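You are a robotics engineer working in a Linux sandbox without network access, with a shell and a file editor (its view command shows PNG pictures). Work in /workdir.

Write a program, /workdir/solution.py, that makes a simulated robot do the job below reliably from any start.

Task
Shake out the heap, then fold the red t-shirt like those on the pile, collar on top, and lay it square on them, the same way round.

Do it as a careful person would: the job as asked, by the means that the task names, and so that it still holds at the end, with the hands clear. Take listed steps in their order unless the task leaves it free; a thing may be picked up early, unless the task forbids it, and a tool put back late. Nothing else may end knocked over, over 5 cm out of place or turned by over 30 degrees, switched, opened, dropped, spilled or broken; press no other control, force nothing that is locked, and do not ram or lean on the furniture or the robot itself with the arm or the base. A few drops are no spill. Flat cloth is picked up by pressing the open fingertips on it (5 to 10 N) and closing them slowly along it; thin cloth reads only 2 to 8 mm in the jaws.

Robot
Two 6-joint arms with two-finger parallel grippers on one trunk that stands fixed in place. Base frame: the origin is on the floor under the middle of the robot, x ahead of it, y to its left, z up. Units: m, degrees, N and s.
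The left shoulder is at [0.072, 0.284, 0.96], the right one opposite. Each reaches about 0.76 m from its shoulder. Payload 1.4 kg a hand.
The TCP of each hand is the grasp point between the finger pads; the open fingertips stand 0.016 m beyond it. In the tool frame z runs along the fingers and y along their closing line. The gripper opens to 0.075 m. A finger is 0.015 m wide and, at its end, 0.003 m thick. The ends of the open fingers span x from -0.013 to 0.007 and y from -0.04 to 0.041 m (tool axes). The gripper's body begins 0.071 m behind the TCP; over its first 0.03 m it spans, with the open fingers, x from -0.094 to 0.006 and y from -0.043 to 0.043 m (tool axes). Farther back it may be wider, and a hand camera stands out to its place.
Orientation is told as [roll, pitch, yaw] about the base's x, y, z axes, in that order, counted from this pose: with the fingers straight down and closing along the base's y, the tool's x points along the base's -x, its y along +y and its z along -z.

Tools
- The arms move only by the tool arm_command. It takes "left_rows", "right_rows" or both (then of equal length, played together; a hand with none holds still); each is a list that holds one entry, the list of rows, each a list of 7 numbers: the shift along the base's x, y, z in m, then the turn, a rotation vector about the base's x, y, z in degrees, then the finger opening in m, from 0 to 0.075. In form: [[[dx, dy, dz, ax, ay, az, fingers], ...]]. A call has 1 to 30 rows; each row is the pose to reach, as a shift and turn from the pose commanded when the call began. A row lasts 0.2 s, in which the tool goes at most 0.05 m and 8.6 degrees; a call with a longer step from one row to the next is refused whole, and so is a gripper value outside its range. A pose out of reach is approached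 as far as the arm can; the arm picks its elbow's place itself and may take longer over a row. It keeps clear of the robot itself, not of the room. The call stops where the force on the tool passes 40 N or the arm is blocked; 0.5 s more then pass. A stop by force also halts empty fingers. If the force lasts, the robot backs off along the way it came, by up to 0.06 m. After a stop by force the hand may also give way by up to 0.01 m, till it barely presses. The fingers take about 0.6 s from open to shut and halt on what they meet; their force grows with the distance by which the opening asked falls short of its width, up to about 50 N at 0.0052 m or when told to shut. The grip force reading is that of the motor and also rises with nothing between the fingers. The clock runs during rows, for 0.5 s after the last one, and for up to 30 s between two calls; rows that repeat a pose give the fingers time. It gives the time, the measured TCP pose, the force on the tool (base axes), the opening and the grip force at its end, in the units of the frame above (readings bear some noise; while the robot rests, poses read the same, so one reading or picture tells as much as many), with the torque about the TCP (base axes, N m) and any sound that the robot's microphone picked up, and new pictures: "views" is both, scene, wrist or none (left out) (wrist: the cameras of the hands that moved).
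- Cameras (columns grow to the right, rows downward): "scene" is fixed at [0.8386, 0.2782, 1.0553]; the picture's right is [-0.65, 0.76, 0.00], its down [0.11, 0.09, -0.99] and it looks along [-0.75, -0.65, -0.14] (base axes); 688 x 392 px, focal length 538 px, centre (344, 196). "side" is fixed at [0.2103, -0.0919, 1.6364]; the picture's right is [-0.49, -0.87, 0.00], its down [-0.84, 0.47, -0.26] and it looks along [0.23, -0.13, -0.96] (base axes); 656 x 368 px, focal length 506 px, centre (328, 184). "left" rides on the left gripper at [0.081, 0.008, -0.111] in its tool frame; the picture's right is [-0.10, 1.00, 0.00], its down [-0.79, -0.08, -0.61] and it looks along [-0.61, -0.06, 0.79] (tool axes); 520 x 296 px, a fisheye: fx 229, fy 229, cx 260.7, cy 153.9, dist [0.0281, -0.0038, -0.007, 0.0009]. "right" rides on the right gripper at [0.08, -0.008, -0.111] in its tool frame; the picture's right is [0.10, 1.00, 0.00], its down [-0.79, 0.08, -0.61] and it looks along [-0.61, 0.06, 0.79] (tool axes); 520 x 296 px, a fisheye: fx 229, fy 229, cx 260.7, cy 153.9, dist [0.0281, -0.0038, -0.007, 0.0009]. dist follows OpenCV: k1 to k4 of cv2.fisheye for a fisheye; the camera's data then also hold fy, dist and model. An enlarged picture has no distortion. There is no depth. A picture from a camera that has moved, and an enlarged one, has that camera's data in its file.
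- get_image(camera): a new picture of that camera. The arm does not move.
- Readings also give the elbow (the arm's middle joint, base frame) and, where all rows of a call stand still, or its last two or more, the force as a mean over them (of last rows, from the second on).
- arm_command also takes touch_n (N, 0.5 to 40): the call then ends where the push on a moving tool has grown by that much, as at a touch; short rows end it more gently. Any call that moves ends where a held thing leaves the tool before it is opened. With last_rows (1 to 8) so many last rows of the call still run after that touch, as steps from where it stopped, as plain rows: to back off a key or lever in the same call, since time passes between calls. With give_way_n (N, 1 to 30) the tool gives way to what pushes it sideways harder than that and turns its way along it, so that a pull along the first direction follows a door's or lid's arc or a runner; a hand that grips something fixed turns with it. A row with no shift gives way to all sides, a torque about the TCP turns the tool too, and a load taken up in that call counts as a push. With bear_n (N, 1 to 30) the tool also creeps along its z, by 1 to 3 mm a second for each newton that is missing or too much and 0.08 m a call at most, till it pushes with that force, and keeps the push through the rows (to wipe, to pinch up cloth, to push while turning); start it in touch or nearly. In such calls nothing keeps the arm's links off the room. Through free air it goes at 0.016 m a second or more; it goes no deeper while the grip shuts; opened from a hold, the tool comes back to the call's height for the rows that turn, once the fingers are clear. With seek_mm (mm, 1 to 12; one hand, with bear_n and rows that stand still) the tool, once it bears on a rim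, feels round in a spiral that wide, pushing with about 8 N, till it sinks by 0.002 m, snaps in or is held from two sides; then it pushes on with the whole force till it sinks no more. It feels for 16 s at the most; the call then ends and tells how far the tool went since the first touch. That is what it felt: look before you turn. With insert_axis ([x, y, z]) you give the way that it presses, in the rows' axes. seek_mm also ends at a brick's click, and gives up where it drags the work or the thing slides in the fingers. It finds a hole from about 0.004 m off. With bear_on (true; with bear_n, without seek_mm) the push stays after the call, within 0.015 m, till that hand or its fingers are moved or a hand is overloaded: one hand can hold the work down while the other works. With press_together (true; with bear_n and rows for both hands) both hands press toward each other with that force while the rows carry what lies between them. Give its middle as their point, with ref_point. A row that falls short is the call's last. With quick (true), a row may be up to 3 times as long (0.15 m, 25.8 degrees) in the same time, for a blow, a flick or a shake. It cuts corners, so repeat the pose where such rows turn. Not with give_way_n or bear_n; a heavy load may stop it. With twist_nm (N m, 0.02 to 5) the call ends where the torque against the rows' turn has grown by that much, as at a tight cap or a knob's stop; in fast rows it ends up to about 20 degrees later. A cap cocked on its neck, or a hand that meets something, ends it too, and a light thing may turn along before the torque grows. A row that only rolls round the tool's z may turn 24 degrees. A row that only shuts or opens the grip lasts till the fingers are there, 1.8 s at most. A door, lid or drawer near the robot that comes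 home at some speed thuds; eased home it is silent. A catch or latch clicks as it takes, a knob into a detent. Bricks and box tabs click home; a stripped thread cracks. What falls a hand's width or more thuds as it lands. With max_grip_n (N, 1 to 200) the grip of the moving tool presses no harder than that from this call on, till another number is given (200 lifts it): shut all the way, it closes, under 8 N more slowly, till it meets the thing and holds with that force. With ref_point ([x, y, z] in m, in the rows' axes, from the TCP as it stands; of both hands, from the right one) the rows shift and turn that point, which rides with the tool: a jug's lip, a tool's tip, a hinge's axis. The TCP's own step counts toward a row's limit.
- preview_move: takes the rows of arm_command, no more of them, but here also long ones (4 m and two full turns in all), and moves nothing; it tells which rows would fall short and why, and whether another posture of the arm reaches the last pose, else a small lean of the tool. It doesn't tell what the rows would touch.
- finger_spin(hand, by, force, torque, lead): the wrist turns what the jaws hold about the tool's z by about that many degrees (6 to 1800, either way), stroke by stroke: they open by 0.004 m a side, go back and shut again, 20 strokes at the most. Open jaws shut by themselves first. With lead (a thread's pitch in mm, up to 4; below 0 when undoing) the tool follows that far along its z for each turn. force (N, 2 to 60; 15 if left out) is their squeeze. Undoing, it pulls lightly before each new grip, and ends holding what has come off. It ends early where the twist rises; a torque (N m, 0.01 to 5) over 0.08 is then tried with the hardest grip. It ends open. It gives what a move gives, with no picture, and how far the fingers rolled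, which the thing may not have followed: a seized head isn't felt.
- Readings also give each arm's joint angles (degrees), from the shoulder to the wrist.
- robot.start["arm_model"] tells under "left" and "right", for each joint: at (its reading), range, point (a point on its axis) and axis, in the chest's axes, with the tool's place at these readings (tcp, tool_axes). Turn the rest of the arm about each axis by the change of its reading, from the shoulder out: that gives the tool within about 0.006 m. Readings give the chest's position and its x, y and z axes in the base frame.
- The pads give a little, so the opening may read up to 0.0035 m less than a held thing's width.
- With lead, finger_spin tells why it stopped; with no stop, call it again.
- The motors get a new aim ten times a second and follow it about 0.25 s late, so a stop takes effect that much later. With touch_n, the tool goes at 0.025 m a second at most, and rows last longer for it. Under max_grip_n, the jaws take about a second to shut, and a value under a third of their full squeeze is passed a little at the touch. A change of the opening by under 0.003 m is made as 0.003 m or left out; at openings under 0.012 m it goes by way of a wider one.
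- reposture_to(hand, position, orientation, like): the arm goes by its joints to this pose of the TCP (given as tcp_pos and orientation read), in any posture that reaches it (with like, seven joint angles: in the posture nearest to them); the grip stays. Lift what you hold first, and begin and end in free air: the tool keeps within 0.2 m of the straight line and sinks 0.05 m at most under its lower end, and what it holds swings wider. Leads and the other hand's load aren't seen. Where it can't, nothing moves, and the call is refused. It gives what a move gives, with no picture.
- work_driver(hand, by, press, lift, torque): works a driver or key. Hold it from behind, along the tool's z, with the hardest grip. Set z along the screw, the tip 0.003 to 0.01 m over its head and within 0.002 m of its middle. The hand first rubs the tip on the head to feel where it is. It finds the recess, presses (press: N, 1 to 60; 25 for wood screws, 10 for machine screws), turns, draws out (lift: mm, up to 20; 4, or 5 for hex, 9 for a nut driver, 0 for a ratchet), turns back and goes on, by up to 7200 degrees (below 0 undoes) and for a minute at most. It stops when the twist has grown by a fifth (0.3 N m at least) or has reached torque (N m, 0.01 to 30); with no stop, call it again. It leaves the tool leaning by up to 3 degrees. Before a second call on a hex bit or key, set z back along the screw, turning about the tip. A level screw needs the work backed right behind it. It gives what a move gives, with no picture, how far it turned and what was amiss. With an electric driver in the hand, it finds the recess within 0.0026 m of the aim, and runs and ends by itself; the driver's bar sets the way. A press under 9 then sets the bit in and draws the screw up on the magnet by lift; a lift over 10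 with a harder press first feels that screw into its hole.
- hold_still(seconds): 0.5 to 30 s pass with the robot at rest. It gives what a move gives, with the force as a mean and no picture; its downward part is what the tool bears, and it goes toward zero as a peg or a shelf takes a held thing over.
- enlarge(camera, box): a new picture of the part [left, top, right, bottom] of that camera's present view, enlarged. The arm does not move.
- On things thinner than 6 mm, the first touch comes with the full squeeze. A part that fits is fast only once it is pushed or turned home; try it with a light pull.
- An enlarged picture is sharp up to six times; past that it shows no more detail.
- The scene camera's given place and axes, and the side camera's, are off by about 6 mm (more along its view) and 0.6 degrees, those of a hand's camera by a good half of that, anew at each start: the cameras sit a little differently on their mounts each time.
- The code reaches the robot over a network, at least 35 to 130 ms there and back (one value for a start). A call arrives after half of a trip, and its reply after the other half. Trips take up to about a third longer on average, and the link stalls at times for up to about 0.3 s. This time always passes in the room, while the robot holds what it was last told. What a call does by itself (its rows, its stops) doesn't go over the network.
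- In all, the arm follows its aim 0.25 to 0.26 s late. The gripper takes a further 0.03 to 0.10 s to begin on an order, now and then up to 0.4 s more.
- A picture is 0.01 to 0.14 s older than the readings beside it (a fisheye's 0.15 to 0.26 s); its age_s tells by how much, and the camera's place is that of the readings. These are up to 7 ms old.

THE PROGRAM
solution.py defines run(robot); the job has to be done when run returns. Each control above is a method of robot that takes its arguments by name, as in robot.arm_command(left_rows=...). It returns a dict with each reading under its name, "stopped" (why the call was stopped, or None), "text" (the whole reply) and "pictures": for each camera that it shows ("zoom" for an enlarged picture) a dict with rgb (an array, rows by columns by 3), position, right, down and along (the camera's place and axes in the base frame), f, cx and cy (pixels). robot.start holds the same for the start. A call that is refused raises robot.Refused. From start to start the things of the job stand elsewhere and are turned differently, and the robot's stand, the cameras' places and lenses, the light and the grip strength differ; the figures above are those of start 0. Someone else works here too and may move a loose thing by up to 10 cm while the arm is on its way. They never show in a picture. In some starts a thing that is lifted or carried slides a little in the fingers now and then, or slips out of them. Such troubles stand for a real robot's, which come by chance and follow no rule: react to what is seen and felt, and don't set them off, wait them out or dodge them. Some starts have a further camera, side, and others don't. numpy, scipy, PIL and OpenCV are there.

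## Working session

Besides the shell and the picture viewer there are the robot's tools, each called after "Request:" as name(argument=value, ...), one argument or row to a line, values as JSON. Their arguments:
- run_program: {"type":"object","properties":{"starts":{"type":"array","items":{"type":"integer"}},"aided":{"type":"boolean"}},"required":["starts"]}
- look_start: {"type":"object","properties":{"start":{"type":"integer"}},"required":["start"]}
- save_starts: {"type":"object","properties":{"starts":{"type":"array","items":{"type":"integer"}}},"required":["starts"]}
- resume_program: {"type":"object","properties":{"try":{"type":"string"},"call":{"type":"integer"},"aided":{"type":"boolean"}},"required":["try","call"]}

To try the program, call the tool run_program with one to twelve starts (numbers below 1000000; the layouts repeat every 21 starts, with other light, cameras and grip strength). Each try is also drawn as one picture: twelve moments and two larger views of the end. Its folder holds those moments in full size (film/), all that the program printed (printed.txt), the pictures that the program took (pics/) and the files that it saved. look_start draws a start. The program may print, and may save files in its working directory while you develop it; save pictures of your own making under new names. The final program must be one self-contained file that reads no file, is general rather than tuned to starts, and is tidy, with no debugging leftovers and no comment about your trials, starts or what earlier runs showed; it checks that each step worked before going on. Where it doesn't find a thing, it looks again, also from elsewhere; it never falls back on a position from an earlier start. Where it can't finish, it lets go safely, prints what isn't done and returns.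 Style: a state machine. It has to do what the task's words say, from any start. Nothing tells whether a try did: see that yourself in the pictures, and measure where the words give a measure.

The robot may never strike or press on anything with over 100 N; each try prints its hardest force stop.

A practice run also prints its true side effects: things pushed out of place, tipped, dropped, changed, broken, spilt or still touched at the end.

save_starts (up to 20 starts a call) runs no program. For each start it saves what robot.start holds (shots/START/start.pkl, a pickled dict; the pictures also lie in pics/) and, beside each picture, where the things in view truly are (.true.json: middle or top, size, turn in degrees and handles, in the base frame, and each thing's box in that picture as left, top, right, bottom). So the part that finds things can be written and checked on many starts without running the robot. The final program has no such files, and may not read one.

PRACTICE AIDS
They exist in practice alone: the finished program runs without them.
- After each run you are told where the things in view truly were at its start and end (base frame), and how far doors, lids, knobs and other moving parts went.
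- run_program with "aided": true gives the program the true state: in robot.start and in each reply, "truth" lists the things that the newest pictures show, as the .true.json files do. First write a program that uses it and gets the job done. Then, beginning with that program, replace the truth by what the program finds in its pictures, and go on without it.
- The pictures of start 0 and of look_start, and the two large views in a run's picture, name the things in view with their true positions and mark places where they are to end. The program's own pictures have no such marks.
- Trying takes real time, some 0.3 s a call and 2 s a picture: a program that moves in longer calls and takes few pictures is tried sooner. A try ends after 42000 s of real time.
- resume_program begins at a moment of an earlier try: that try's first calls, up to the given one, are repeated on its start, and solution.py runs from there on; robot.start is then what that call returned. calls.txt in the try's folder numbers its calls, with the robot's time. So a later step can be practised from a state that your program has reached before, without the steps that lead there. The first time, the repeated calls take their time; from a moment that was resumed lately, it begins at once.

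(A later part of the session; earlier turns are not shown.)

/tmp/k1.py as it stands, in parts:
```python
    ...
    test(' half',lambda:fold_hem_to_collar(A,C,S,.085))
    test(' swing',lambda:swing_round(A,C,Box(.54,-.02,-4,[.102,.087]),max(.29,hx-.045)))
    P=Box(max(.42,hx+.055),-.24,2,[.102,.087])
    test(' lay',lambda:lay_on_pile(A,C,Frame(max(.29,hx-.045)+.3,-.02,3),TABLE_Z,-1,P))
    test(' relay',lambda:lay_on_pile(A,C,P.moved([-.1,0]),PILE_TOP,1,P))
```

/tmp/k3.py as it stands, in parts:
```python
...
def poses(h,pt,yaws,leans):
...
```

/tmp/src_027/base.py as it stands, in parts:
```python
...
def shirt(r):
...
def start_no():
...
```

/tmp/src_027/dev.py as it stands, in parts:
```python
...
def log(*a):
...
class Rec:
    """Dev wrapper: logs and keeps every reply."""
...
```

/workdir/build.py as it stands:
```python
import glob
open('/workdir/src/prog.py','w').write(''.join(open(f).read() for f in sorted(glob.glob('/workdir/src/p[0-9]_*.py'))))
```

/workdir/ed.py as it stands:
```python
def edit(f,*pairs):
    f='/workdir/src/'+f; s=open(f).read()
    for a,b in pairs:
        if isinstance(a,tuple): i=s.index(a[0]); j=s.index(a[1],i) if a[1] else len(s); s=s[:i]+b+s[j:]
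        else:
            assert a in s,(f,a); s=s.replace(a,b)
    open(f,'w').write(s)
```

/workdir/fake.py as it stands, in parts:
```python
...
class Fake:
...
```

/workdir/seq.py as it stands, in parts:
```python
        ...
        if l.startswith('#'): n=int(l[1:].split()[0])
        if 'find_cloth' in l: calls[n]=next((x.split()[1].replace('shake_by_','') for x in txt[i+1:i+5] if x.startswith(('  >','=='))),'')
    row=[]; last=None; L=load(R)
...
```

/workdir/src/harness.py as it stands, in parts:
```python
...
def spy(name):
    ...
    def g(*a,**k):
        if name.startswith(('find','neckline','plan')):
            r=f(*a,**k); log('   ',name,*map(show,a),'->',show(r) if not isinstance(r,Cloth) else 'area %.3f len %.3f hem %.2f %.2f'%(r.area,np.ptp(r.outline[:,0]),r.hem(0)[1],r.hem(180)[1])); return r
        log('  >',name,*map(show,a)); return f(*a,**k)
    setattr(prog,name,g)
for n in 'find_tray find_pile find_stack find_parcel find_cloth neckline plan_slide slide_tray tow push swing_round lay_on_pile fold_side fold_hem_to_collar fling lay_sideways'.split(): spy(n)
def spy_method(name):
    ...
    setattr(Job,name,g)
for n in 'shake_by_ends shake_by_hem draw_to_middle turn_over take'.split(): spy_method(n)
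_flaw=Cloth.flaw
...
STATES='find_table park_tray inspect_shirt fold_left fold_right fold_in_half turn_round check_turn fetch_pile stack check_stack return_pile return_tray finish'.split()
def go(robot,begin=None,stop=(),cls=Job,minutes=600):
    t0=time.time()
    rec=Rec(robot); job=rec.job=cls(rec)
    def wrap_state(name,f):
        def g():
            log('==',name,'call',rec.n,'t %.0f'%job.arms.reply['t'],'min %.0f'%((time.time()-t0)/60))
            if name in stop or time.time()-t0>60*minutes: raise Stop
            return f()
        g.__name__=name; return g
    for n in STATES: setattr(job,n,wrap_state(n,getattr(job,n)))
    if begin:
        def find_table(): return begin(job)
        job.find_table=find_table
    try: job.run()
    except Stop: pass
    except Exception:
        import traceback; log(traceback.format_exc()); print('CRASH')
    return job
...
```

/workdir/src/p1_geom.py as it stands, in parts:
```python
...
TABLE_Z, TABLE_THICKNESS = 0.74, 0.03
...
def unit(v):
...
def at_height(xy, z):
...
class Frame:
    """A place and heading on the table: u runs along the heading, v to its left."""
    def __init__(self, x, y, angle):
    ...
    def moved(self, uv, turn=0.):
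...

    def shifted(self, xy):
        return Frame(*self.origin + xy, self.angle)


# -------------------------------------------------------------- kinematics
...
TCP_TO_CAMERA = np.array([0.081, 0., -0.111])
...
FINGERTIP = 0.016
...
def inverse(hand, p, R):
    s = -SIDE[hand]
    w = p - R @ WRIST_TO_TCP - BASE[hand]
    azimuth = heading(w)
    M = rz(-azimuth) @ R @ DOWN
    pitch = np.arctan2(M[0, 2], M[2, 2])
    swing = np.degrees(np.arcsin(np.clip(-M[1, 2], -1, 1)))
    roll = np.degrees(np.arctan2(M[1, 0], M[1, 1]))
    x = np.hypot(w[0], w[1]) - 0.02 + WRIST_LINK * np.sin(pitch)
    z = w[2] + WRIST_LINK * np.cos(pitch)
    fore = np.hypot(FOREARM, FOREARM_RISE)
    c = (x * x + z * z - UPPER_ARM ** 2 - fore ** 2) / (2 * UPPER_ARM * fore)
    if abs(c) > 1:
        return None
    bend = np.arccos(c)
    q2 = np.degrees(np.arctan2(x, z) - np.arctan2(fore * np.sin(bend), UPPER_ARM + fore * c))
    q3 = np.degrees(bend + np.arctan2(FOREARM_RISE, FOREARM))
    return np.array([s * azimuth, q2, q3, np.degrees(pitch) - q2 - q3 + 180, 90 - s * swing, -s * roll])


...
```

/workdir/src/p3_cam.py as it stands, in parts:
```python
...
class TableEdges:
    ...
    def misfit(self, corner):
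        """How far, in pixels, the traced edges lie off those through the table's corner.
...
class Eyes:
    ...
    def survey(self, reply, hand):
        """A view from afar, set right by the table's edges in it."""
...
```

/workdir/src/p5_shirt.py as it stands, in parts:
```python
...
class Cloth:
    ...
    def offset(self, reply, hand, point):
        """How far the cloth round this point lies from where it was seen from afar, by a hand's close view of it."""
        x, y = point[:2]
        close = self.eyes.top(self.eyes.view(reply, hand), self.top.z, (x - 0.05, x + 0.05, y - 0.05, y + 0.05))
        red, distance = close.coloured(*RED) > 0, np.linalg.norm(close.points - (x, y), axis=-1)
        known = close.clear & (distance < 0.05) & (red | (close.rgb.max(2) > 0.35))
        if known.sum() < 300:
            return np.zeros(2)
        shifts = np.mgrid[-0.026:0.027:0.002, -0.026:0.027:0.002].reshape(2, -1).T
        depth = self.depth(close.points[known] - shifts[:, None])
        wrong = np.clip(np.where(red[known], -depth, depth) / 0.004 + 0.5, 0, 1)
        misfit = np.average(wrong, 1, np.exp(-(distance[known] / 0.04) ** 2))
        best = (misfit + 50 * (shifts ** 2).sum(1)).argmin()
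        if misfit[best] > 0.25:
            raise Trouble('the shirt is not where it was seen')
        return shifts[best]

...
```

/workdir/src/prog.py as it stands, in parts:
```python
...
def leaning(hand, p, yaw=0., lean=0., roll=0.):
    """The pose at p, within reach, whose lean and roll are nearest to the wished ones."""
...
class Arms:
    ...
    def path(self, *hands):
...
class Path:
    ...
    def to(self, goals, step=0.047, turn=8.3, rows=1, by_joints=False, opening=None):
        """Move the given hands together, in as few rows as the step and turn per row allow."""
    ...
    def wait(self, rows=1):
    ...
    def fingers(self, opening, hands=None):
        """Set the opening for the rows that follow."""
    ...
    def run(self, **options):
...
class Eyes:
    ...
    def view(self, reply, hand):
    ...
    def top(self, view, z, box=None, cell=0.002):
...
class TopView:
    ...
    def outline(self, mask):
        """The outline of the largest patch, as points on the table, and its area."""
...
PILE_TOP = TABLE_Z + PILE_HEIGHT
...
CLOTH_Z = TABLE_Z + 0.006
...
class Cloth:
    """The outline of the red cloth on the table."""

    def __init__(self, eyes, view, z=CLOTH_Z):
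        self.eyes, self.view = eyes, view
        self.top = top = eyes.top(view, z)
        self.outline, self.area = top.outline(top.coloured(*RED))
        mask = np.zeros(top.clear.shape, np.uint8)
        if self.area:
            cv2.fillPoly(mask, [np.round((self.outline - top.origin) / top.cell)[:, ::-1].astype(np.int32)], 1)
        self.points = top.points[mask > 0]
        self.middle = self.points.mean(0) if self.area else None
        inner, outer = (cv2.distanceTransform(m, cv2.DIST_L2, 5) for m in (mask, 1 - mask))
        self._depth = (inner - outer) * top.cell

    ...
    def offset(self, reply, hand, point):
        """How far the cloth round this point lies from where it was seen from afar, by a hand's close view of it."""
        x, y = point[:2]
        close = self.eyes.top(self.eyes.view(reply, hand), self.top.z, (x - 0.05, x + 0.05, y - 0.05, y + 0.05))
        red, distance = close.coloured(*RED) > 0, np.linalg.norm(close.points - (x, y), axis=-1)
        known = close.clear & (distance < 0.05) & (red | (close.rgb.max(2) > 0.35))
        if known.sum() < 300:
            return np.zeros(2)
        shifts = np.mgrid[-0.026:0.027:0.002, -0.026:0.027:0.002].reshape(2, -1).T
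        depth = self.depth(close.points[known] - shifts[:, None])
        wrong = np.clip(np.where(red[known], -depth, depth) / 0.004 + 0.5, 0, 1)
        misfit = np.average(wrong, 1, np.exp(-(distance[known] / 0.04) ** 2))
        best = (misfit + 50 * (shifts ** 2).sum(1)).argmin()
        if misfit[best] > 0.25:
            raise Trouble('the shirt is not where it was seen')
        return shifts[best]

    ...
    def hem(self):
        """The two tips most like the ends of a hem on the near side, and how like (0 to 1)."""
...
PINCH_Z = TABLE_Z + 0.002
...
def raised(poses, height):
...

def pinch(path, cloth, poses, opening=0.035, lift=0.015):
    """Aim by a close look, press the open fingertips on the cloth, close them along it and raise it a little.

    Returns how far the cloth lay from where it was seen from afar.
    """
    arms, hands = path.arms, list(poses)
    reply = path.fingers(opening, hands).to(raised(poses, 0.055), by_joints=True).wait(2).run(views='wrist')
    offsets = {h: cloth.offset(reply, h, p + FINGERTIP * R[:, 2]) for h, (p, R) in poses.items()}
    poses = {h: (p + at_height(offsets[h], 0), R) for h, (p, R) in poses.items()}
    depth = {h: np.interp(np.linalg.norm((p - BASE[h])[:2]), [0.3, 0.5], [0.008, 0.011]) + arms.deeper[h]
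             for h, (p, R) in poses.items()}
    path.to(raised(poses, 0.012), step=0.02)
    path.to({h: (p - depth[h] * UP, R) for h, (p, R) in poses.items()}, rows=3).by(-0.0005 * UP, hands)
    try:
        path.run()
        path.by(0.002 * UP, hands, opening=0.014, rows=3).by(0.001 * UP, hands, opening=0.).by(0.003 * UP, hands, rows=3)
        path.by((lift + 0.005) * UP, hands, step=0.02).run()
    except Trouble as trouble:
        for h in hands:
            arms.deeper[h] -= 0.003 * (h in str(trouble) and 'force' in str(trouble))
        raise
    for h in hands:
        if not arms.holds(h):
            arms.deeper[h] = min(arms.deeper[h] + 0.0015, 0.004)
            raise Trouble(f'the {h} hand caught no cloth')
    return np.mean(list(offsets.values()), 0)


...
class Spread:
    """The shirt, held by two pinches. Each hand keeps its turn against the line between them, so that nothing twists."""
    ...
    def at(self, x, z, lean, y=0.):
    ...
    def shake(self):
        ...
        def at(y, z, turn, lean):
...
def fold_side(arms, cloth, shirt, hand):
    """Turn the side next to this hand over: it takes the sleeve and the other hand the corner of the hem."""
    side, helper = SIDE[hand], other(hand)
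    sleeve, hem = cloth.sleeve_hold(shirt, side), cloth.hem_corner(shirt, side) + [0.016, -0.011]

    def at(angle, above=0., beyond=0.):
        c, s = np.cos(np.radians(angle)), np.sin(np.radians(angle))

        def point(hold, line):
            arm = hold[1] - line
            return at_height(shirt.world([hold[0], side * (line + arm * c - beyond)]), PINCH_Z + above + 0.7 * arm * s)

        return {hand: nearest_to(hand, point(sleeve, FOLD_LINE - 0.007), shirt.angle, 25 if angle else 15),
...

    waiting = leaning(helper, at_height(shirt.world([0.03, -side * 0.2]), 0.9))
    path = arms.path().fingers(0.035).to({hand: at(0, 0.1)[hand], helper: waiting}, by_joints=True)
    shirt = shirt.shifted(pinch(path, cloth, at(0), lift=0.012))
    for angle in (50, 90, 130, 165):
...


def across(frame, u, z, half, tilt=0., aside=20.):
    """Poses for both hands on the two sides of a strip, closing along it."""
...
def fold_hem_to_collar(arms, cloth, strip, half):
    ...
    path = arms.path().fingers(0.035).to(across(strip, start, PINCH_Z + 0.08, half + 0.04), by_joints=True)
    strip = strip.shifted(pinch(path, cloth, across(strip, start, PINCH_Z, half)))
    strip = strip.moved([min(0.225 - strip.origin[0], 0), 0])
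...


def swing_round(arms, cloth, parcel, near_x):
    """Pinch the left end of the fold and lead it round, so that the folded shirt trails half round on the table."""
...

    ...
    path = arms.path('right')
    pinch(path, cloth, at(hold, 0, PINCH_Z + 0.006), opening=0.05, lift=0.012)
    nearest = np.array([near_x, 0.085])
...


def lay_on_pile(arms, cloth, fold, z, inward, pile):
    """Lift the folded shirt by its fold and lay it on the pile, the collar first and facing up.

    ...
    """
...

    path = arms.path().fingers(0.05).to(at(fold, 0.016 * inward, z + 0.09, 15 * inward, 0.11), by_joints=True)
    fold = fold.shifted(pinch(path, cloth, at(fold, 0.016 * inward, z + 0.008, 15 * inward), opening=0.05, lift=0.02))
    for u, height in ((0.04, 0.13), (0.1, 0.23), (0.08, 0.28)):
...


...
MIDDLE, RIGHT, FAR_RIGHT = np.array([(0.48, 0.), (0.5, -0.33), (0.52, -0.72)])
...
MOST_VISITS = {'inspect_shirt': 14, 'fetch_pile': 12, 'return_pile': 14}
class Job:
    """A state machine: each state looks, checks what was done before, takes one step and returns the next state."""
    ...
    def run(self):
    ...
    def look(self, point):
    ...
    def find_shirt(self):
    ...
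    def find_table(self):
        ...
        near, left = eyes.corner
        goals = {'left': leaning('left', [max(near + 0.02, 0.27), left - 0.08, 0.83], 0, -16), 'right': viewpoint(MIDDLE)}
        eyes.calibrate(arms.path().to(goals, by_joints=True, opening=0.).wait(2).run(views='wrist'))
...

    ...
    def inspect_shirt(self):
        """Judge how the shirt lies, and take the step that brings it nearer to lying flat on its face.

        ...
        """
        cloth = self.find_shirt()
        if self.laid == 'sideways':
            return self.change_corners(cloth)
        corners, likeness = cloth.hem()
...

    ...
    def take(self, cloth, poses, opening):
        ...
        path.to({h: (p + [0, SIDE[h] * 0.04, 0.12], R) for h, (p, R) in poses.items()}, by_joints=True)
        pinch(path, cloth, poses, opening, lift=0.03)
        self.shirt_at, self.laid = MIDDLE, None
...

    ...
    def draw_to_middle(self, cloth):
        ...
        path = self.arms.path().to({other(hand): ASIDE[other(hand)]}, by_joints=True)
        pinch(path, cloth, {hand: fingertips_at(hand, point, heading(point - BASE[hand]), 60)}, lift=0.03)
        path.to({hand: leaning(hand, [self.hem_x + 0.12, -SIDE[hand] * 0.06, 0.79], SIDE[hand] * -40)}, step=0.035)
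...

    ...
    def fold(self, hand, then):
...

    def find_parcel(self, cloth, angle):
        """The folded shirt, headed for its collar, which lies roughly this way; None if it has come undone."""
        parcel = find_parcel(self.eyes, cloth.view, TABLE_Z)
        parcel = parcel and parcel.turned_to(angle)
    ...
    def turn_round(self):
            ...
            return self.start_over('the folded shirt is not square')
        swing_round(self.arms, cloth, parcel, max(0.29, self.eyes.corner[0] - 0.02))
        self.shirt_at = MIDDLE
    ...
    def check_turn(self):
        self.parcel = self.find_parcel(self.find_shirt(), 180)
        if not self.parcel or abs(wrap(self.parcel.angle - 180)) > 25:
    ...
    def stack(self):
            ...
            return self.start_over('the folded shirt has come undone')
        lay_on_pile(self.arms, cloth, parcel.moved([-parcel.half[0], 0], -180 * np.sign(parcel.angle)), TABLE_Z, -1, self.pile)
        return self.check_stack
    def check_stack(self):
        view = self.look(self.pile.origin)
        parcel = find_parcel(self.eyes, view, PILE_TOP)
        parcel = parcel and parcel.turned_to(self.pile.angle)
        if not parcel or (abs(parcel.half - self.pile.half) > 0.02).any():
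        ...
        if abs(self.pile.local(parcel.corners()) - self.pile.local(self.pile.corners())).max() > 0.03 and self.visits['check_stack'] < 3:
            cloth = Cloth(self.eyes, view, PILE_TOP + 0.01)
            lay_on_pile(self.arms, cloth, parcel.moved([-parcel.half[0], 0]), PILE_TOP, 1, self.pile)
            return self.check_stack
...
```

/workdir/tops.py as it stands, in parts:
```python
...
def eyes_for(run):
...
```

```bash
cd /workdir; python3 - <<'E'
from ed import edit
edit('p5_shirt.py',
(('        """How far the cloth round this point','        red, distance = close'),'''        """How far the cloth round this point lies from where it was seen from afar; None unless the hand sees it from above."""
        (x, y), view = point[:2], self.eyes.view(reply, hand)
        if unit(view.position - point)[2] < 0.73:
            return None
        close = self.eyes.top(view, self.top.z, (x - 0.05, x + 0.05, y - 0.05, y + 0.05))
'''),
("            return np.zeros(2)\n","            return None\n"))
edit('p6_moves.py',
(('def pinch(','    depth = {h:'),'''def aim(path, cloth, poses, opening):
    """Hover over the poses for a pinch and correct them by a close look."""
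    reply = path.fingers(opening, list(poses)).to(raised(poses, 0.05), by_joints=True).wait(2).run(views='wrist')
    offsets = {h: cloth.offset(reply, h, p + FINGERTIP * R[:, 2]) for h, (p, R) in poses.items()}
    return {h: (p if offsets[h] is None else p + at_height(offsets[h], 0), R) for h, (p, R) in poses.items()}


def pinch(path, poses, opening=0.035, lift=0.015):
    """Press the open fingertips on the cloth, close them along it and raise it a little."""
    arms, hands = path.arms, list(poses)
'''),
('''    path.to(raised(poses, 0.012), step=0.02)
''','''    path.fingers(opening, hands).to(raised(poses, 0.05), by_joints=True).to(raised(poses, 0.012), step=0.02)
'''),
("    return np.mean(list(offsets.values()), 0)\n",""),
('    shirt = shirt.shifted(pinch(path, cloth, at(0), lift=0.012))','    pinch(path, aim(path, cloth, at(0), 0.035), lift=0.012)'),
('    strip = strip.shifted(pinch(path, cloth, across(strip, start, PINCH_Z, half)))','    pinch(path, aim(path, cloth, across(strip, start, PINCH_Z, half), 0.035))'),
('def swing_round(arms, cloth, parcel, near_x):','def swing_round(arms, parcel, near_x):'),
('pinch(path, cloth, at(hold, 0,','pinch(path, at(hold, 0,'),
('def lay_on_pile(arms, cloth, fold,','def lay_on_pile(arms, fold,'),
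('    fold = fold.shifted(pinch(path, cloth, at(fold, 0.016 * inward, z + 0.008, 15 * inward), opening=0.05, lift=0.02))',
'    pinch(path, at(fold, 0.016 * inward, z + 0.008, 15 * inward), opening=0.05, lift=0.02)'))
edit('p1_geom.py',('''
    def shifted(self, xy):
        return Frame(*self.origin + xy, self.angle)
''',''))
edit('p8_job.py',
('pinch(path, cloth, poses, opening, lift=0.03)','pinch(path, aim(path, cloth, poses, opening), opening, lift=0.03)'),
('pinch(path, cloth, {hand:','pinch(path, {hand:'),
('swing_round(self.arms, cloth, parcel,','swing_round(self.arms, parcel,'),
('lay_on_pile(self.arms, cloth, parcel.moved([-parcel.half[0], 0], -180','lay_on_pile(self.arms, parcel.moved([-parcel.half[0], 0], -180'),
('cloth = Cloth(self.eyes, view, PILE_TOP + 0.01)\n            lay_on_pile(self.arms, cloth, ','lay_on_pile(self.arms, '),
('''        view = self.look(self.pile.origin)
        parcel = find_parcel(self.eyes, view, PILE_TOP)
''','''        parcel = find_parcel(self.eyes, self.look(self.pile.origin), PILE_TOP)
'''),
('def find_parcel(self, cloth, angle):','def find_parcel(self, angle):'),
('find_parcel(self.eyes, cloth.view, TABLE_Z)','find_parcel(self.eyes, self.find_shirt().view, TABLE_Z)'),
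('''        cloth = self.find_shirt()
        parcel = self.find_parcel(cloth, 0)
''','''        parcel = self.find_parcel(0)
'''),
('self.find_parcel(self.find_shirt(), 180)','self.find_parcel(180)'),
('''        cloth = self.find_shirt()
        parcel = self.find_parcel(cloth, self.parcel.angle)
''','''        parcel = self.find_parcel(self.parcel.angle)
'''),
('[max(near + 0.02, 0.27), left - 0.08, 0.83]','[near + 0.07, left - 0.08, 0.83]'))
edit('p5_shirt.py',('def __init__(self, eyes, view, z=CLOTH_Z):','def __init__(self, eyes, view):'),('eyes.top(view, z)\n        self.outline','eyes.top(view, CLOTH_Z)\n        self.outline'),('self.eyes.top(view, self.top.z,','self.eyes.top(view, CLOTH_Z,'))
edit('harness.py',
("'area %.3f len %.3f hem %.2f %.2f'%(r.area,np.ptp(r.outline[:,0]),r.hem(0)[1],r.hem(180)[1])","'area %.3f len %.3f hem %.2f'%(r.area,np.ptp(r.outline[:,0]),r.hem()[1])"),
("fold_hem_to_collar fling lay_sideways'","fold_hem_to_collar'"),
("'shake_by_ends shake_by_hem draw_to_middle turn_over take'.split(): spy_method(n)","""'shake_by_ends shake_by_hem draw_to_middle turn_over change_corners'.split(): spy_method(n)
_off=Cloth.offset
def offset(s,reply,hand,point):
    r=_off(s,reply,hand,point); log('    offset',hand,point,r); return r
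Cloth.offset=offset
def spy_spread(name):
    f=getattr(Spread,name)
    def g(s,*a,**k):
        r=f(s,*a,**k); log('    held',name,*map(show,a),'half_span %.3f'%s.half_span,[round(v) for v in s.rolls.values()])
        if name in('stretch','shake') and s.arms.robot.peek: s.arms.robot.get_image(camera='scene')
        return r
    setattr(Spread,name,g)
for n in 'stretch shake lay_away fling draw_to lay_sideways'.split(): spy_spread(n)"""),
("rec=Rec(robot); job","rec=Rec(robot); rec.peek=peek; job"),("minutes=600):","minutes=600,peek=False):"))
s=open('/tmp/k1.py').read()
s=s.replace("swing_round(A,C,","swing_round(A,").replace("lay_on_pile(A,C,","lay_on_pile(A,"); open('/tmp/k1.py','w').write(s)
E
python3 build.py; python3 /tmp/k1.py 2>&1 | grep -v 'bad 0 \[\] \[\]' | cut -c1-200
python3 - <<'E'
import sys; sys.path.insert(0,'/workdir/src')
from prog import *
for e in(.2,.25,.3,.35,.4):
  for l in (.3,.4):
    p,R=leaning('left',[e+.07,l-.08,.83],0,-16); print(e,(p+R@TCP_TO_CAMERA).round(3),np.degrees(np.arcsin(R[0,2])).round())
E
```

```text
hem_x 0.26
 fling t 25  bad 0 [] ['call 2 arm 0.178@6 body 0.008@6l', 'call 3 arm 0.178@1 body 0.008@0l', 'call 7 arm 0.174@0 body 0.013@8l']
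 turn t 24  bad 0 [] ['call 2 arm 0.159@0 body 0.008@6l', 'call 3 arm 0.159@0 body 0.008@0l']
 swap t 24  bad 0 [] ['call 2 arm 0.089@0 body 0.009@2l', 'call 3 arm 0.094@8 body 0.009@7l']
 draw t 18  bad 0 [] ['call 4 arm 0.178@0 body 0.013@3l']
hem_x 0.275
 swap t 24  bad 0 [] ['call 2 arm 0.089@0 body 0.009@2l', 'call 3 arm 0.094@8 body 0.009@7l']
hem_x 0.325
hem_x 0.375
 fold left t 25  bad 0 [] ['call 5 arm 0.022@17 body 0.140@0r']
 fold right t 23  bad 0 [] ['call 4 arm 0.022@17 body 0.140@0l']
hem_x 0.41
 fold left t 25  bad 0 [] ['call 5 arm 0.014@15 body 0.175@0r']
 fold right t 23  bad 0 [] ['call 4 arm 0.014@15 body 0.175@0l']
0.2 [0.223 0.22  0.959] -16.0
0.2 [0.223 0.32  0.959] -16.0
0.25 [0.273 0.22  0.959] -16.0
0.25 [0.273 0.32  0.959] -16.0
0.3 [0.323 0.22  0.959] -16.0
0.3 [0.323 0.32  0.959] -16.0
0.35 [0.373 0.22  0.959] -16.0
0.35 [0.373 0.32  0.959] -16.0
0.4 [0.414 0.22  0.955] -12.0
0.4 [0.414 0.32  0.955] -12.0
```

```bash
cd /workdir; cp -r src /tmp/src_028; cat > solution.py <<'E'
import sys; sys.path.insert(0,'/workdir/src')
from harness import *
prog.MOST_VISITS.update(inspect_shirt=7,fetch_pile=7,return_pile=8,stack=2)
class J(Job):
    def face_up(self,cloth):
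        r=Job.face_up(self,cloth); c=self.arms.robot.T['red t-shirt']['own_corners']; t=c[0][1]>c[1][1]
        log('    face_up',r,'true',t); return t
    def give_up(self,state): raise Stop
_f=Spread.fling
def fling(s,x,turned_over=False):
    if start_no() in(44,47,49,54,45) and not turned_over and s.arms.robot.job.hem_shakes==1: s.shake()
    _f(s,x,turned_over)
Spread.fling=fling
def run(robot):
    go(robot,minutes=115,cls=J,peek=True)
E
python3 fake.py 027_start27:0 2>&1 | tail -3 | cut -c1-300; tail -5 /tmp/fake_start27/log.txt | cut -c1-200
```

```text
027_start27:0 t 98 0 [] []
    find_tray . . -> Box([ 0.516  0.031 29.827] [0.192 0.256])
  > slide_tray . Box([  0.516   0.031 119.827] [0.256 0.192]) Frame([ 0.79 -0.39  0.  ])
#23 t90.8 0s | r [ 0.476 -0.088  0.782] F[ 0  0 -1] w3.0 g0 
#24 t95.8 0s | r [ 0.707 -0.296  0.784] F[ 0  0 -1] w3.0 g0 
#25 t97.6 0s | r [ 0.707 -0.296  0.862] F[ 0  0 -1] w40.0 g0 
```

```bash
cd /workdir; cat > /tmp/k5.py <<'E'
import sys; sys.path.insert(0,'/workdir/src'); sys.path.insert(0,'/workdir')
import os; os.makedirs('/tmp/fake_start27',exist_ok=True); os.chdir('/tmp/fake_start27'); os.system('rm -f *')
from fake import *
from tops import eyes_for
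import harness
from harness import *
for run,n,laid in (('027_start27',7,None),('027_start27',22,'upright'),('027_start27',40,'upright'),('027_start27',49,'askew'),('027_start27',16,'upright'),('027_start27',40,'sideways')):
    f=Fake(f'{run}:{n}'); rec=Rec(f); rec.peek=True; J=rec.job=Job(rec); E=eyes_for(run)[0]; E.robot=rec; J.eyes=E; J.laid=laid; r0=f.start
    J.look=lambda p:E.survey(r0,'right'); J.shirt_at=MIDDLE
    E.enlarged=lambda v,p:v
    try: print(n,laid,J.inspect_shirt().__name__,J.laid,len(f.bad),f.close)
    except Trouble as t: print(n,laid,'Trouble',t)
os.system("grep -v '^#\|truth' log.txt | cut -c1-170")
E
python3 /tmp/k5.py 2>&1 | tail -50
```

```text
/tmp/k5.py:13: SyntaxWarning: invalid escape sequence '\|'
  os.system("grep -v '^#\|truth' log.txt | cut -c1-170")
    find_cloth . . -> area 0.025 len 0.182 hem 0.00
  >> shake_by_ends . (([ 0.313 -0.293], [ 0.489 -0.435]), ([ 0.313 -0.293], [ 0.485 -0.439]), ([ 0.311 -0.297], [ 0.489 -0.435]), ([ 0.313 -0.293], [ 0.491 -0.431]), ([ 0
    offset left [ 0.32  -0.298  0.742] None
    offset right [ 0.482 -0.432  0.742] [-0.008  0.026]
    held stretch 0.280 half_span 0.280 [-120, -71]
    held shake half_span 0.280 [-120, -71]
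    held stretch 0.280 half_span 0.280 [-120, -71]
    held lay_away 0.322 half_span 0.280 [-120, -71]
    find_cloth . . -> area 0.098 len 0.330 hem 0.92
    flaw Frame([ 0.326  0.004 -0.805]) half 0.156 neck [ 0.312 -0.005] sleeves [np.float64(0.181), np.float64(0.187)] it lies in creases
  >> shake_by_hem . ([0.331 0.157], [ 0.329 -0.151])
    offset left [0.341 0.147 0.742] None
    offset right [ 0.339 -0.141  0.742] [-0.016  0.026]
    held stretch 0.150 half_span 0.150 [4, 4]
    held fling 0.322 half_span 0.150 [4, 4]
    find_cloth . . -> area 0.124 len 0.392 hem 0.92
    flaw Frame([0.334 0.    0.729]) half 0.153 neck [0.376 0.002] sleeves [np.float64(0.195), np.float64(0.241)] it lies in creases
  >> shake_by_hem . ([0.335 0.149], [ 0.339 -0.149])
    offset left [0.346 0.139 0.742] None
    offset right [ 0.349 -0.139  0.742] [-0.016  0.026]
    held stretch 0.150 half_span 0.150 [3, 3]
    held fling 0.322 half_span 0.150 [3, 3]
    find_cloth . . -> area 0.095 len 0.326 hem 0.00
  >> shake_by_ends . (([0.597 0.133], [ 0.275 -0.221]))
    offset left [0.592 0.127 0.742] None
    offset right [ 0.309 -0.219  0.742] [-0.022  0.026]
    held stretch 0.280 half_span 0.280 [26, 63]
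    held shake half_span 0.280 [26, 63]
    held stretch 0.280 half_span 0.280 [26, 63]
    held lay_away 0.322 half_span 0.280 [26, 63]
    find_cloth . . -> area 0.073 len 0.294 hem 0.58
  >> shake_by_ends . (([0.549 0.143], [ 0.555 -0.157]))
    offset left [0.544 0.136 0.742] None
    offset right [ 0.55  -0.152  0.742] [-0.022  0.026]
    held stretch 0.280 half_span 0.280 [-14, 20]
    held shake half_span 0.280 [-14, 20]
    held stretch 0.280 half_span 0.280 [-14, 20]
    held lay_away 0.322 half_span 0.280 [-14, 20]
    find_cloth . . -> area 0.124 len 0.392 hem 0.92
  >> change_corners .
7 None inspect_shirt askew 0 []
22 upright inspect_shirt upright 0 []
40 upright inspect_shirt upright 0 []
49 askew inspect_shirt askew 0 []
16 upright inspect_shirt askew 0 []
40 sideways Trouble the right hand cannot reach [0.7  0.03 0.74]
```

```bash
cd /workdir; python3 - <<'E'
from ed import edit
edit('p5_shirt.py',("if misfit[best] > 0.25:","if misfit[best] > 0.25 or abs(shifts[best]).max() > 0.025:"))
E
python3 build.py; rm -rf /tmp/src_028; cp -r src /tmp/src_028
```

```text
(no output)
```

Request:
run_program(
  starts=[42,43,44,45,46,47,49,50,52,54,55,60],
  aided=true,
)

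```text
start 42: the program ran to its end; ended at 250 s after 86 calls; force stops 0; side effects: none; picture: runs/028_start42/film.png
truly, at the start (base frame, m): red t-shirt middle [0.406, -0.313, 0.774], its own corners (two of the hem, then the upper outer ends) [[0.34, -0.314, 0.742], [0.387, -0.317, 0.742], [0.435, -0.407, 0.741], [0.357, -0.241, 0.741]], the middle of its top edge [0.479, -0.313, 0.747], 19% lying open; cardboard flat middle [0.591, 0.096, 0.767], turned -113.0 degrees
truly, at the end (base frame, m): red t-shirt middle [0.567, -0.023, 0.75], its own corners (two of the hem, then the upper outer ends) [[0.409, -0.12, 0.779], [0.428, 0.146, 0.756], [0.716, 0.103, 0.742], [0.688, -0.148, 0.756]], the middle of its top edge [0.59, -0.039, 0.742], 62% lying open

start 43: the program ran to its end; ended at 241 s after 89 calls; force stops 0; side effects: none; picture: runs/028_start43/film.png
truly, at the start (base frame, m): red t-shirt middle [0.344, -0.327, 0.774], its own corners (two of the hem, then the upper outer ends) [[0.41, -0.326, 0.742], [0.363, -0.323, 0.742], [0.315, -0.233, 0.741], [0.393, -0.4, 0.741]], the middle of its top edge [0.271, -0.327, 0.747], 19% lying open; cardboard flat middle [0.528, 0.086, 0.767], turned -66.0 degrees
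truly, at the end (base frame, m): red t-shirt middle [0.448, 0.06, 0.748], its own corners (two of the hem, then the upper outer ends) [[0.286, -0.139, 0.742], [0.584, -0.155, 0.745], [0.677, 0.162, 0.754], [0.341, 0.104, 0.741]], the middle of its top edge [0.468, 0.133, 0.742], 76% lying open

start 44: the program ran to its end; ended at 267 s after 90 calls; force stops 0; side effects: none; picture: runs/028_start44/film.png
truly, at the start (base frame, m): red t-shirt middle [0.344, -0.377, 0.774], its own corners (two of the hem, then the upper outer ends) [[0.41, -0.376, 0.742], [0.363, -0.373, 0.742], [0.315, -0.283, 0.741], [0.393, -0.45, 0.741]], the middle of its top edge [0.271, -0.377, 0.747], 19% lying open; cardboard flat middle [0.493, 0.007, 0.767], turned -101.0 degrees
truly, at the end (base frame, m): red t-shirt middle [0.557, 0.027, 0.745], its own corners (two of the hem, then the upper outer ends) [[0.43, -0.19, 0.749], [0.685, -0.208, 0.742], [0.525, 0.093, 0.741], [0.35, 0.152, 0.746]], the middle of its top edge [0.601, 0.217, 0.742], 76% lying open; cardboard flat middle [0.797, -0.362, 0.767], turned -175.0 degrees

start 45: the program ran to its end; ended at 218 s after 75 calls; force stops 0; side effects: none; picture: runs/028_start45/film.png
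truly, at the start (base frame, m): red t-shirt middle [0.344, -0.377, 0.774], its own corners (two of the hem, then the upper outer ends) [[0.41, -0.376, 0.742], [0.363, -0.373, 0.742], [0.315, -0.283, 0.741], [0.393, -0.45, 0.741]], the middle of its top edge [0.271, -0.377, 0.747], 19% lying open; cardboard flat middle [0.524, -0.006, 0.767], turned -72.0 degrees
truly, at the end (base frame, m): red t-shirt middle [0.608, 0.073, 0.747], its own corners (two of the hem, then the upper outer ends) [[0.712, -0.197, 0.753], [0.492, 0.015, 0.767], [0.622, 0.309, 0.739], [0.456, -0.018, 0.743]], the middle of its top edge [0.531, 0.211, 0.742], 54% lying open; cardboard flat middle [0.774, -0.377, 0.767], turned -176.0 degrees

start 46: the program ran to its end; ended at 256 s after 101 calls; force stops 1, the hardest at 40 N; side effects: none; picture: runs/028_start46/film.png
truly, at the start (base frame, m): red t-shirt middle [0.456, -0.313, 0.774], its own corners (two of the hem, then the upper outer ends) [[0.39, -0.314, 0.742], [0.437, -0.317, 0.742], [0.485, -0.407, 0.741], [0.407, -0.24, 0.741]], the middle of its top edge [0.529, -0.313, 0.747], 19% lying open
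truly, at the end (base frame, m): red t-shirt middle [0.596, 0.004, 0.745], its own corners (two of the hem, then the upper outer ends) [[0.381, 0.162, 0.742], [0.401, -0.162, 0.745], [0.695, -0.232, 0.75], [0.68, 0.25, 0.754]], the middle of its top edge [0.622, 0.005, 0.747], 75% lying open; cardboard flat middle [0.797, -0.376, 0.767], turned -179.0 degrees

start 47: the program ran to its end; ended at 238 s after 89 calls; force stops 0; side effects: none; picture: runs/028_start47/film.png
truly, at the start (base frame, m): red t-shirt middle [0.406, -0.313, 0.774], its own corners (two of the hem, then the upper outer ends) [[0.34, -0.314, 0.742], [0.387, -0.317, 0.742], [0.435, -0.407, 0.741], [0.357, -0.241, 0.741]], the middle of its top edge [0.479, -0.313, 0.747], 19% lying open; cardboard flat middle [0.61, 0.062, 0.767], turned -76.0 degrees
truly, at the end (base frame, m): red t-shirt middle [0.562, -0.01, 0.746], its own corners (two of the hem, then the upper outer ends) [[0.332, -0.156, 0.742], [0.367, 0.15, 0.744], [0.687, 0.199, 0.743], [0.697, -0.172, 0.765]], the middle of its top edge [0.622, -0.022, 0.742], 78% lying open; cardboard flat middle [0.782, -0.382, 0.767], turned -180.0 degrees

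start 49: the program ran to its end; ended at 246 s after 89 calls; force stops 0; side effects: none; picture: runs/028_start49/film.png
truly, at the start (base frame, m): red t-shirt middle [0.306, -0.363, 0.774], its own corners (two of the hem, then the upper outer ends) [[0.24, -0.364, 0.742], [0.287, -0.367, 0.742], [0.335, -0.457, 0.741], [0.257, -0.29, 0.741]], the middle of its top edge [0.379, -0.363, 0.747], 19% lying open; cardboard flat middle [0.421, 0.017, 0.767], turned -108.0 degrees; folded yellow t-shirt middle [0.463, -0.747, 0.771], turned -101.0 degrees; folded blue t-shirt middle [0.459, -0.759, 0.75], turned -104.0 degrees
truly, at the end (base frame, m): red t-shirt middle [0.514, -0.013, 0.744], its own corners (two of the hem, then the upper outer ends) [[0.281, -0.149, 0.742], [0.301, 0.162, 0.751], [0.67, 0.127, 0.754], [0.587, -0.231, 0.748]], the middle of its top edge [0.709, -0.034, 0.742], 91% lying open; cardboard flat middle [0.752, -0.37, 0.767], turned -176.0 degrees

start 50: the program ran to its end; ended at 238 s after 84 calls; force stops 0; side effects: none; picture: runs/028_start50/film.png
truly, at the start (base frame, m): red t-shirt middle [0.294, -0.327, 0.774], its own corners (two of the hem, then the upper outer ends) [[0.36, -0.326, 0.742], [0.313, -0.323, 0.742], [0.265, -0.233, 0.741], [0.343, -0.4, 0.741]], the middle of its top edge [0.221, -0.327, 0.747], 19% lying open; cardboard flat middle [0.456, 0.084, 0.767], turned -67.0 degrees; folded yellow t-shirt middle [0.401, -0.653, 0.771], turned -110.0 degrees; folded blue t-shirt middle [0.396, -0.657, 0.75], turned -112.0 degrees
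truly, at the end (base frame, m): red t-shirt middle [0.5, 0.001, 0.744], its own corners (two of the hem, then the upper outer ends) [[0.275, -0.153, 0.75], [0.269, 0.155, 0.742], [0.596, 0.185, 0.741], [0.63, -0.151, 0.741]], the middle of its top edge [0.696, 0.004, 0.742], 91% lying open

start 52: the program ran to its end; ended at 235 s after 76 calls; force stops 0; side effects: none; picture: runs/028_start52/film.png
truly, at the start (base frame, m): red t-shirt middle [0.444, -0.327, 0.774], its own corners (two of the hem, then the upper outer ends) [[0.51, -0.326, 0.742], [0.463, -0.323, 0.742], [0.415, -0.233, 0.741], [0.493, -0.4, 0.741]], the middle of its top edge [0.371, -0.327, 0.747], 19% lying open
truly, at the end (base frame, m): red t-shirt middle [0.592, 0.002, 0.753], its own corners (two of the hem, then the upper outer ends) [[0.452, -0.055, 0.764], [0.479, 0.023, 0.767], [0.657, 0.021, 0.767], [0.629, 0.029, 0.78]], the middle of its top edge [0.783, 0.007, 0.742], 40% lying open

start 54: the program ran to its end; ended at 260 s after 92 calls; force stops 0; side effects: none; picture: runs/028_start54/film.png
truly, at the start (base frame, m): red t-shirt middle [0.294, -0.277, 0.774], its own corners (two of the hem, then the upper outer ends) [[0.36, -0.276, 0.742], [0.313, -0.273, 0.742], [0.265, -0.183, 0.741], [0.343, -0.35, 0.741]], the middle of its top edge [0.221, -0.277, 0.747], 19% lying open; cardboard flat middle [0.477, 0.136, 0.767], turned -109.0 degrees
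truly, at the end (base frame, m): red t-shirt middle [0.561, 0.02, 0.744], its own corners (two of the hem, then the upper outer ends) [[0.402, -0.203, 0.742], [0.717, -0.208, 0.751], [0.594, 0.093, 0.741], [0.346, 0.141, 0.747]], the middle of its top edge [0.594, 0.214, 0.742], 87% lying open; cardboard flat middle [0.74, -0.373, 0.767], turned -179.0 degrees

start 55: the program ran to its end; ended at 233 s after 87 calls; force stops 0; side effects: none; picture: runs/028_start55/film.png
truly, at the start (base frame, m): red t-shirt middle [0.356, -0.263, 0.774], its own corners (two of the hem, then the upper outer ends) [[0.29, -0.264, 0.742], [0.337, -0.267, 0.742], [0.385, -0.357, 0.741], [0.307, -0.19, 0.741]], the middle of its top edge [0.429, -0.263, 0.747], 19% lying open; cardboard flat middle [0.487, 0.104, 0.767], turned -97.0 degrees
truly, at the end (base frame, m): red t-shirt middle [0.567, 0.015, 0.746], its own corners (two of the hem, then the upper outer ends) [[0.362, -0.12, 0.742], [0.374, 0.183, 0.746], [0.711, 0.237, 0.743], [0.669, -0.23, 0.741]], the middle of its top edge [0.66, 0.02, 0.742], 79% lying open; cardboard flat middle [0.796, -0.378, 0.767], turned -177.0 degrees; folded yellow t-shirt middle [0.571, -0.627, 0.771], turned -69.0 degrees; folded blue t-shirt middle [0.573, -0.633, 0.75], turned -72.0 degrees

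start 60: the program ran to its end; ended at 242 s after 87 calls; force stops 0; side effects: none; picture: runs/028_start60/film.png
truly, at the start (base frame, m): red t-shirt middle [0.506, -0.263, 0.774], its own corners (two of the hem, then the upper outer ends) [[0.44, -0.264, 0.742], [0.487, -0.267, 0.742], [0.535, -0.357, 0.741], [0.457, -0.191, 0.741]], the middle of its top edge [0.579, -0.263, 0.747], 19% lying open
truly, at the end (base frame, m): red t-shirt middle [0.655, -0.008, 0.744], its own corners (two of the hem, then the upper outer ends) [[0.437, 0.155, 0.742], [0.433, -0.163, 0.747], [0.742, -0.183, 0.741], [0.757, 0.156, 0.741]], the middle of its top edge [0.844, -0.011, 0.742], 91% lying open; cardboard flat middle [0.775, -0.372, 0.767], turned -176.0 degrees
```

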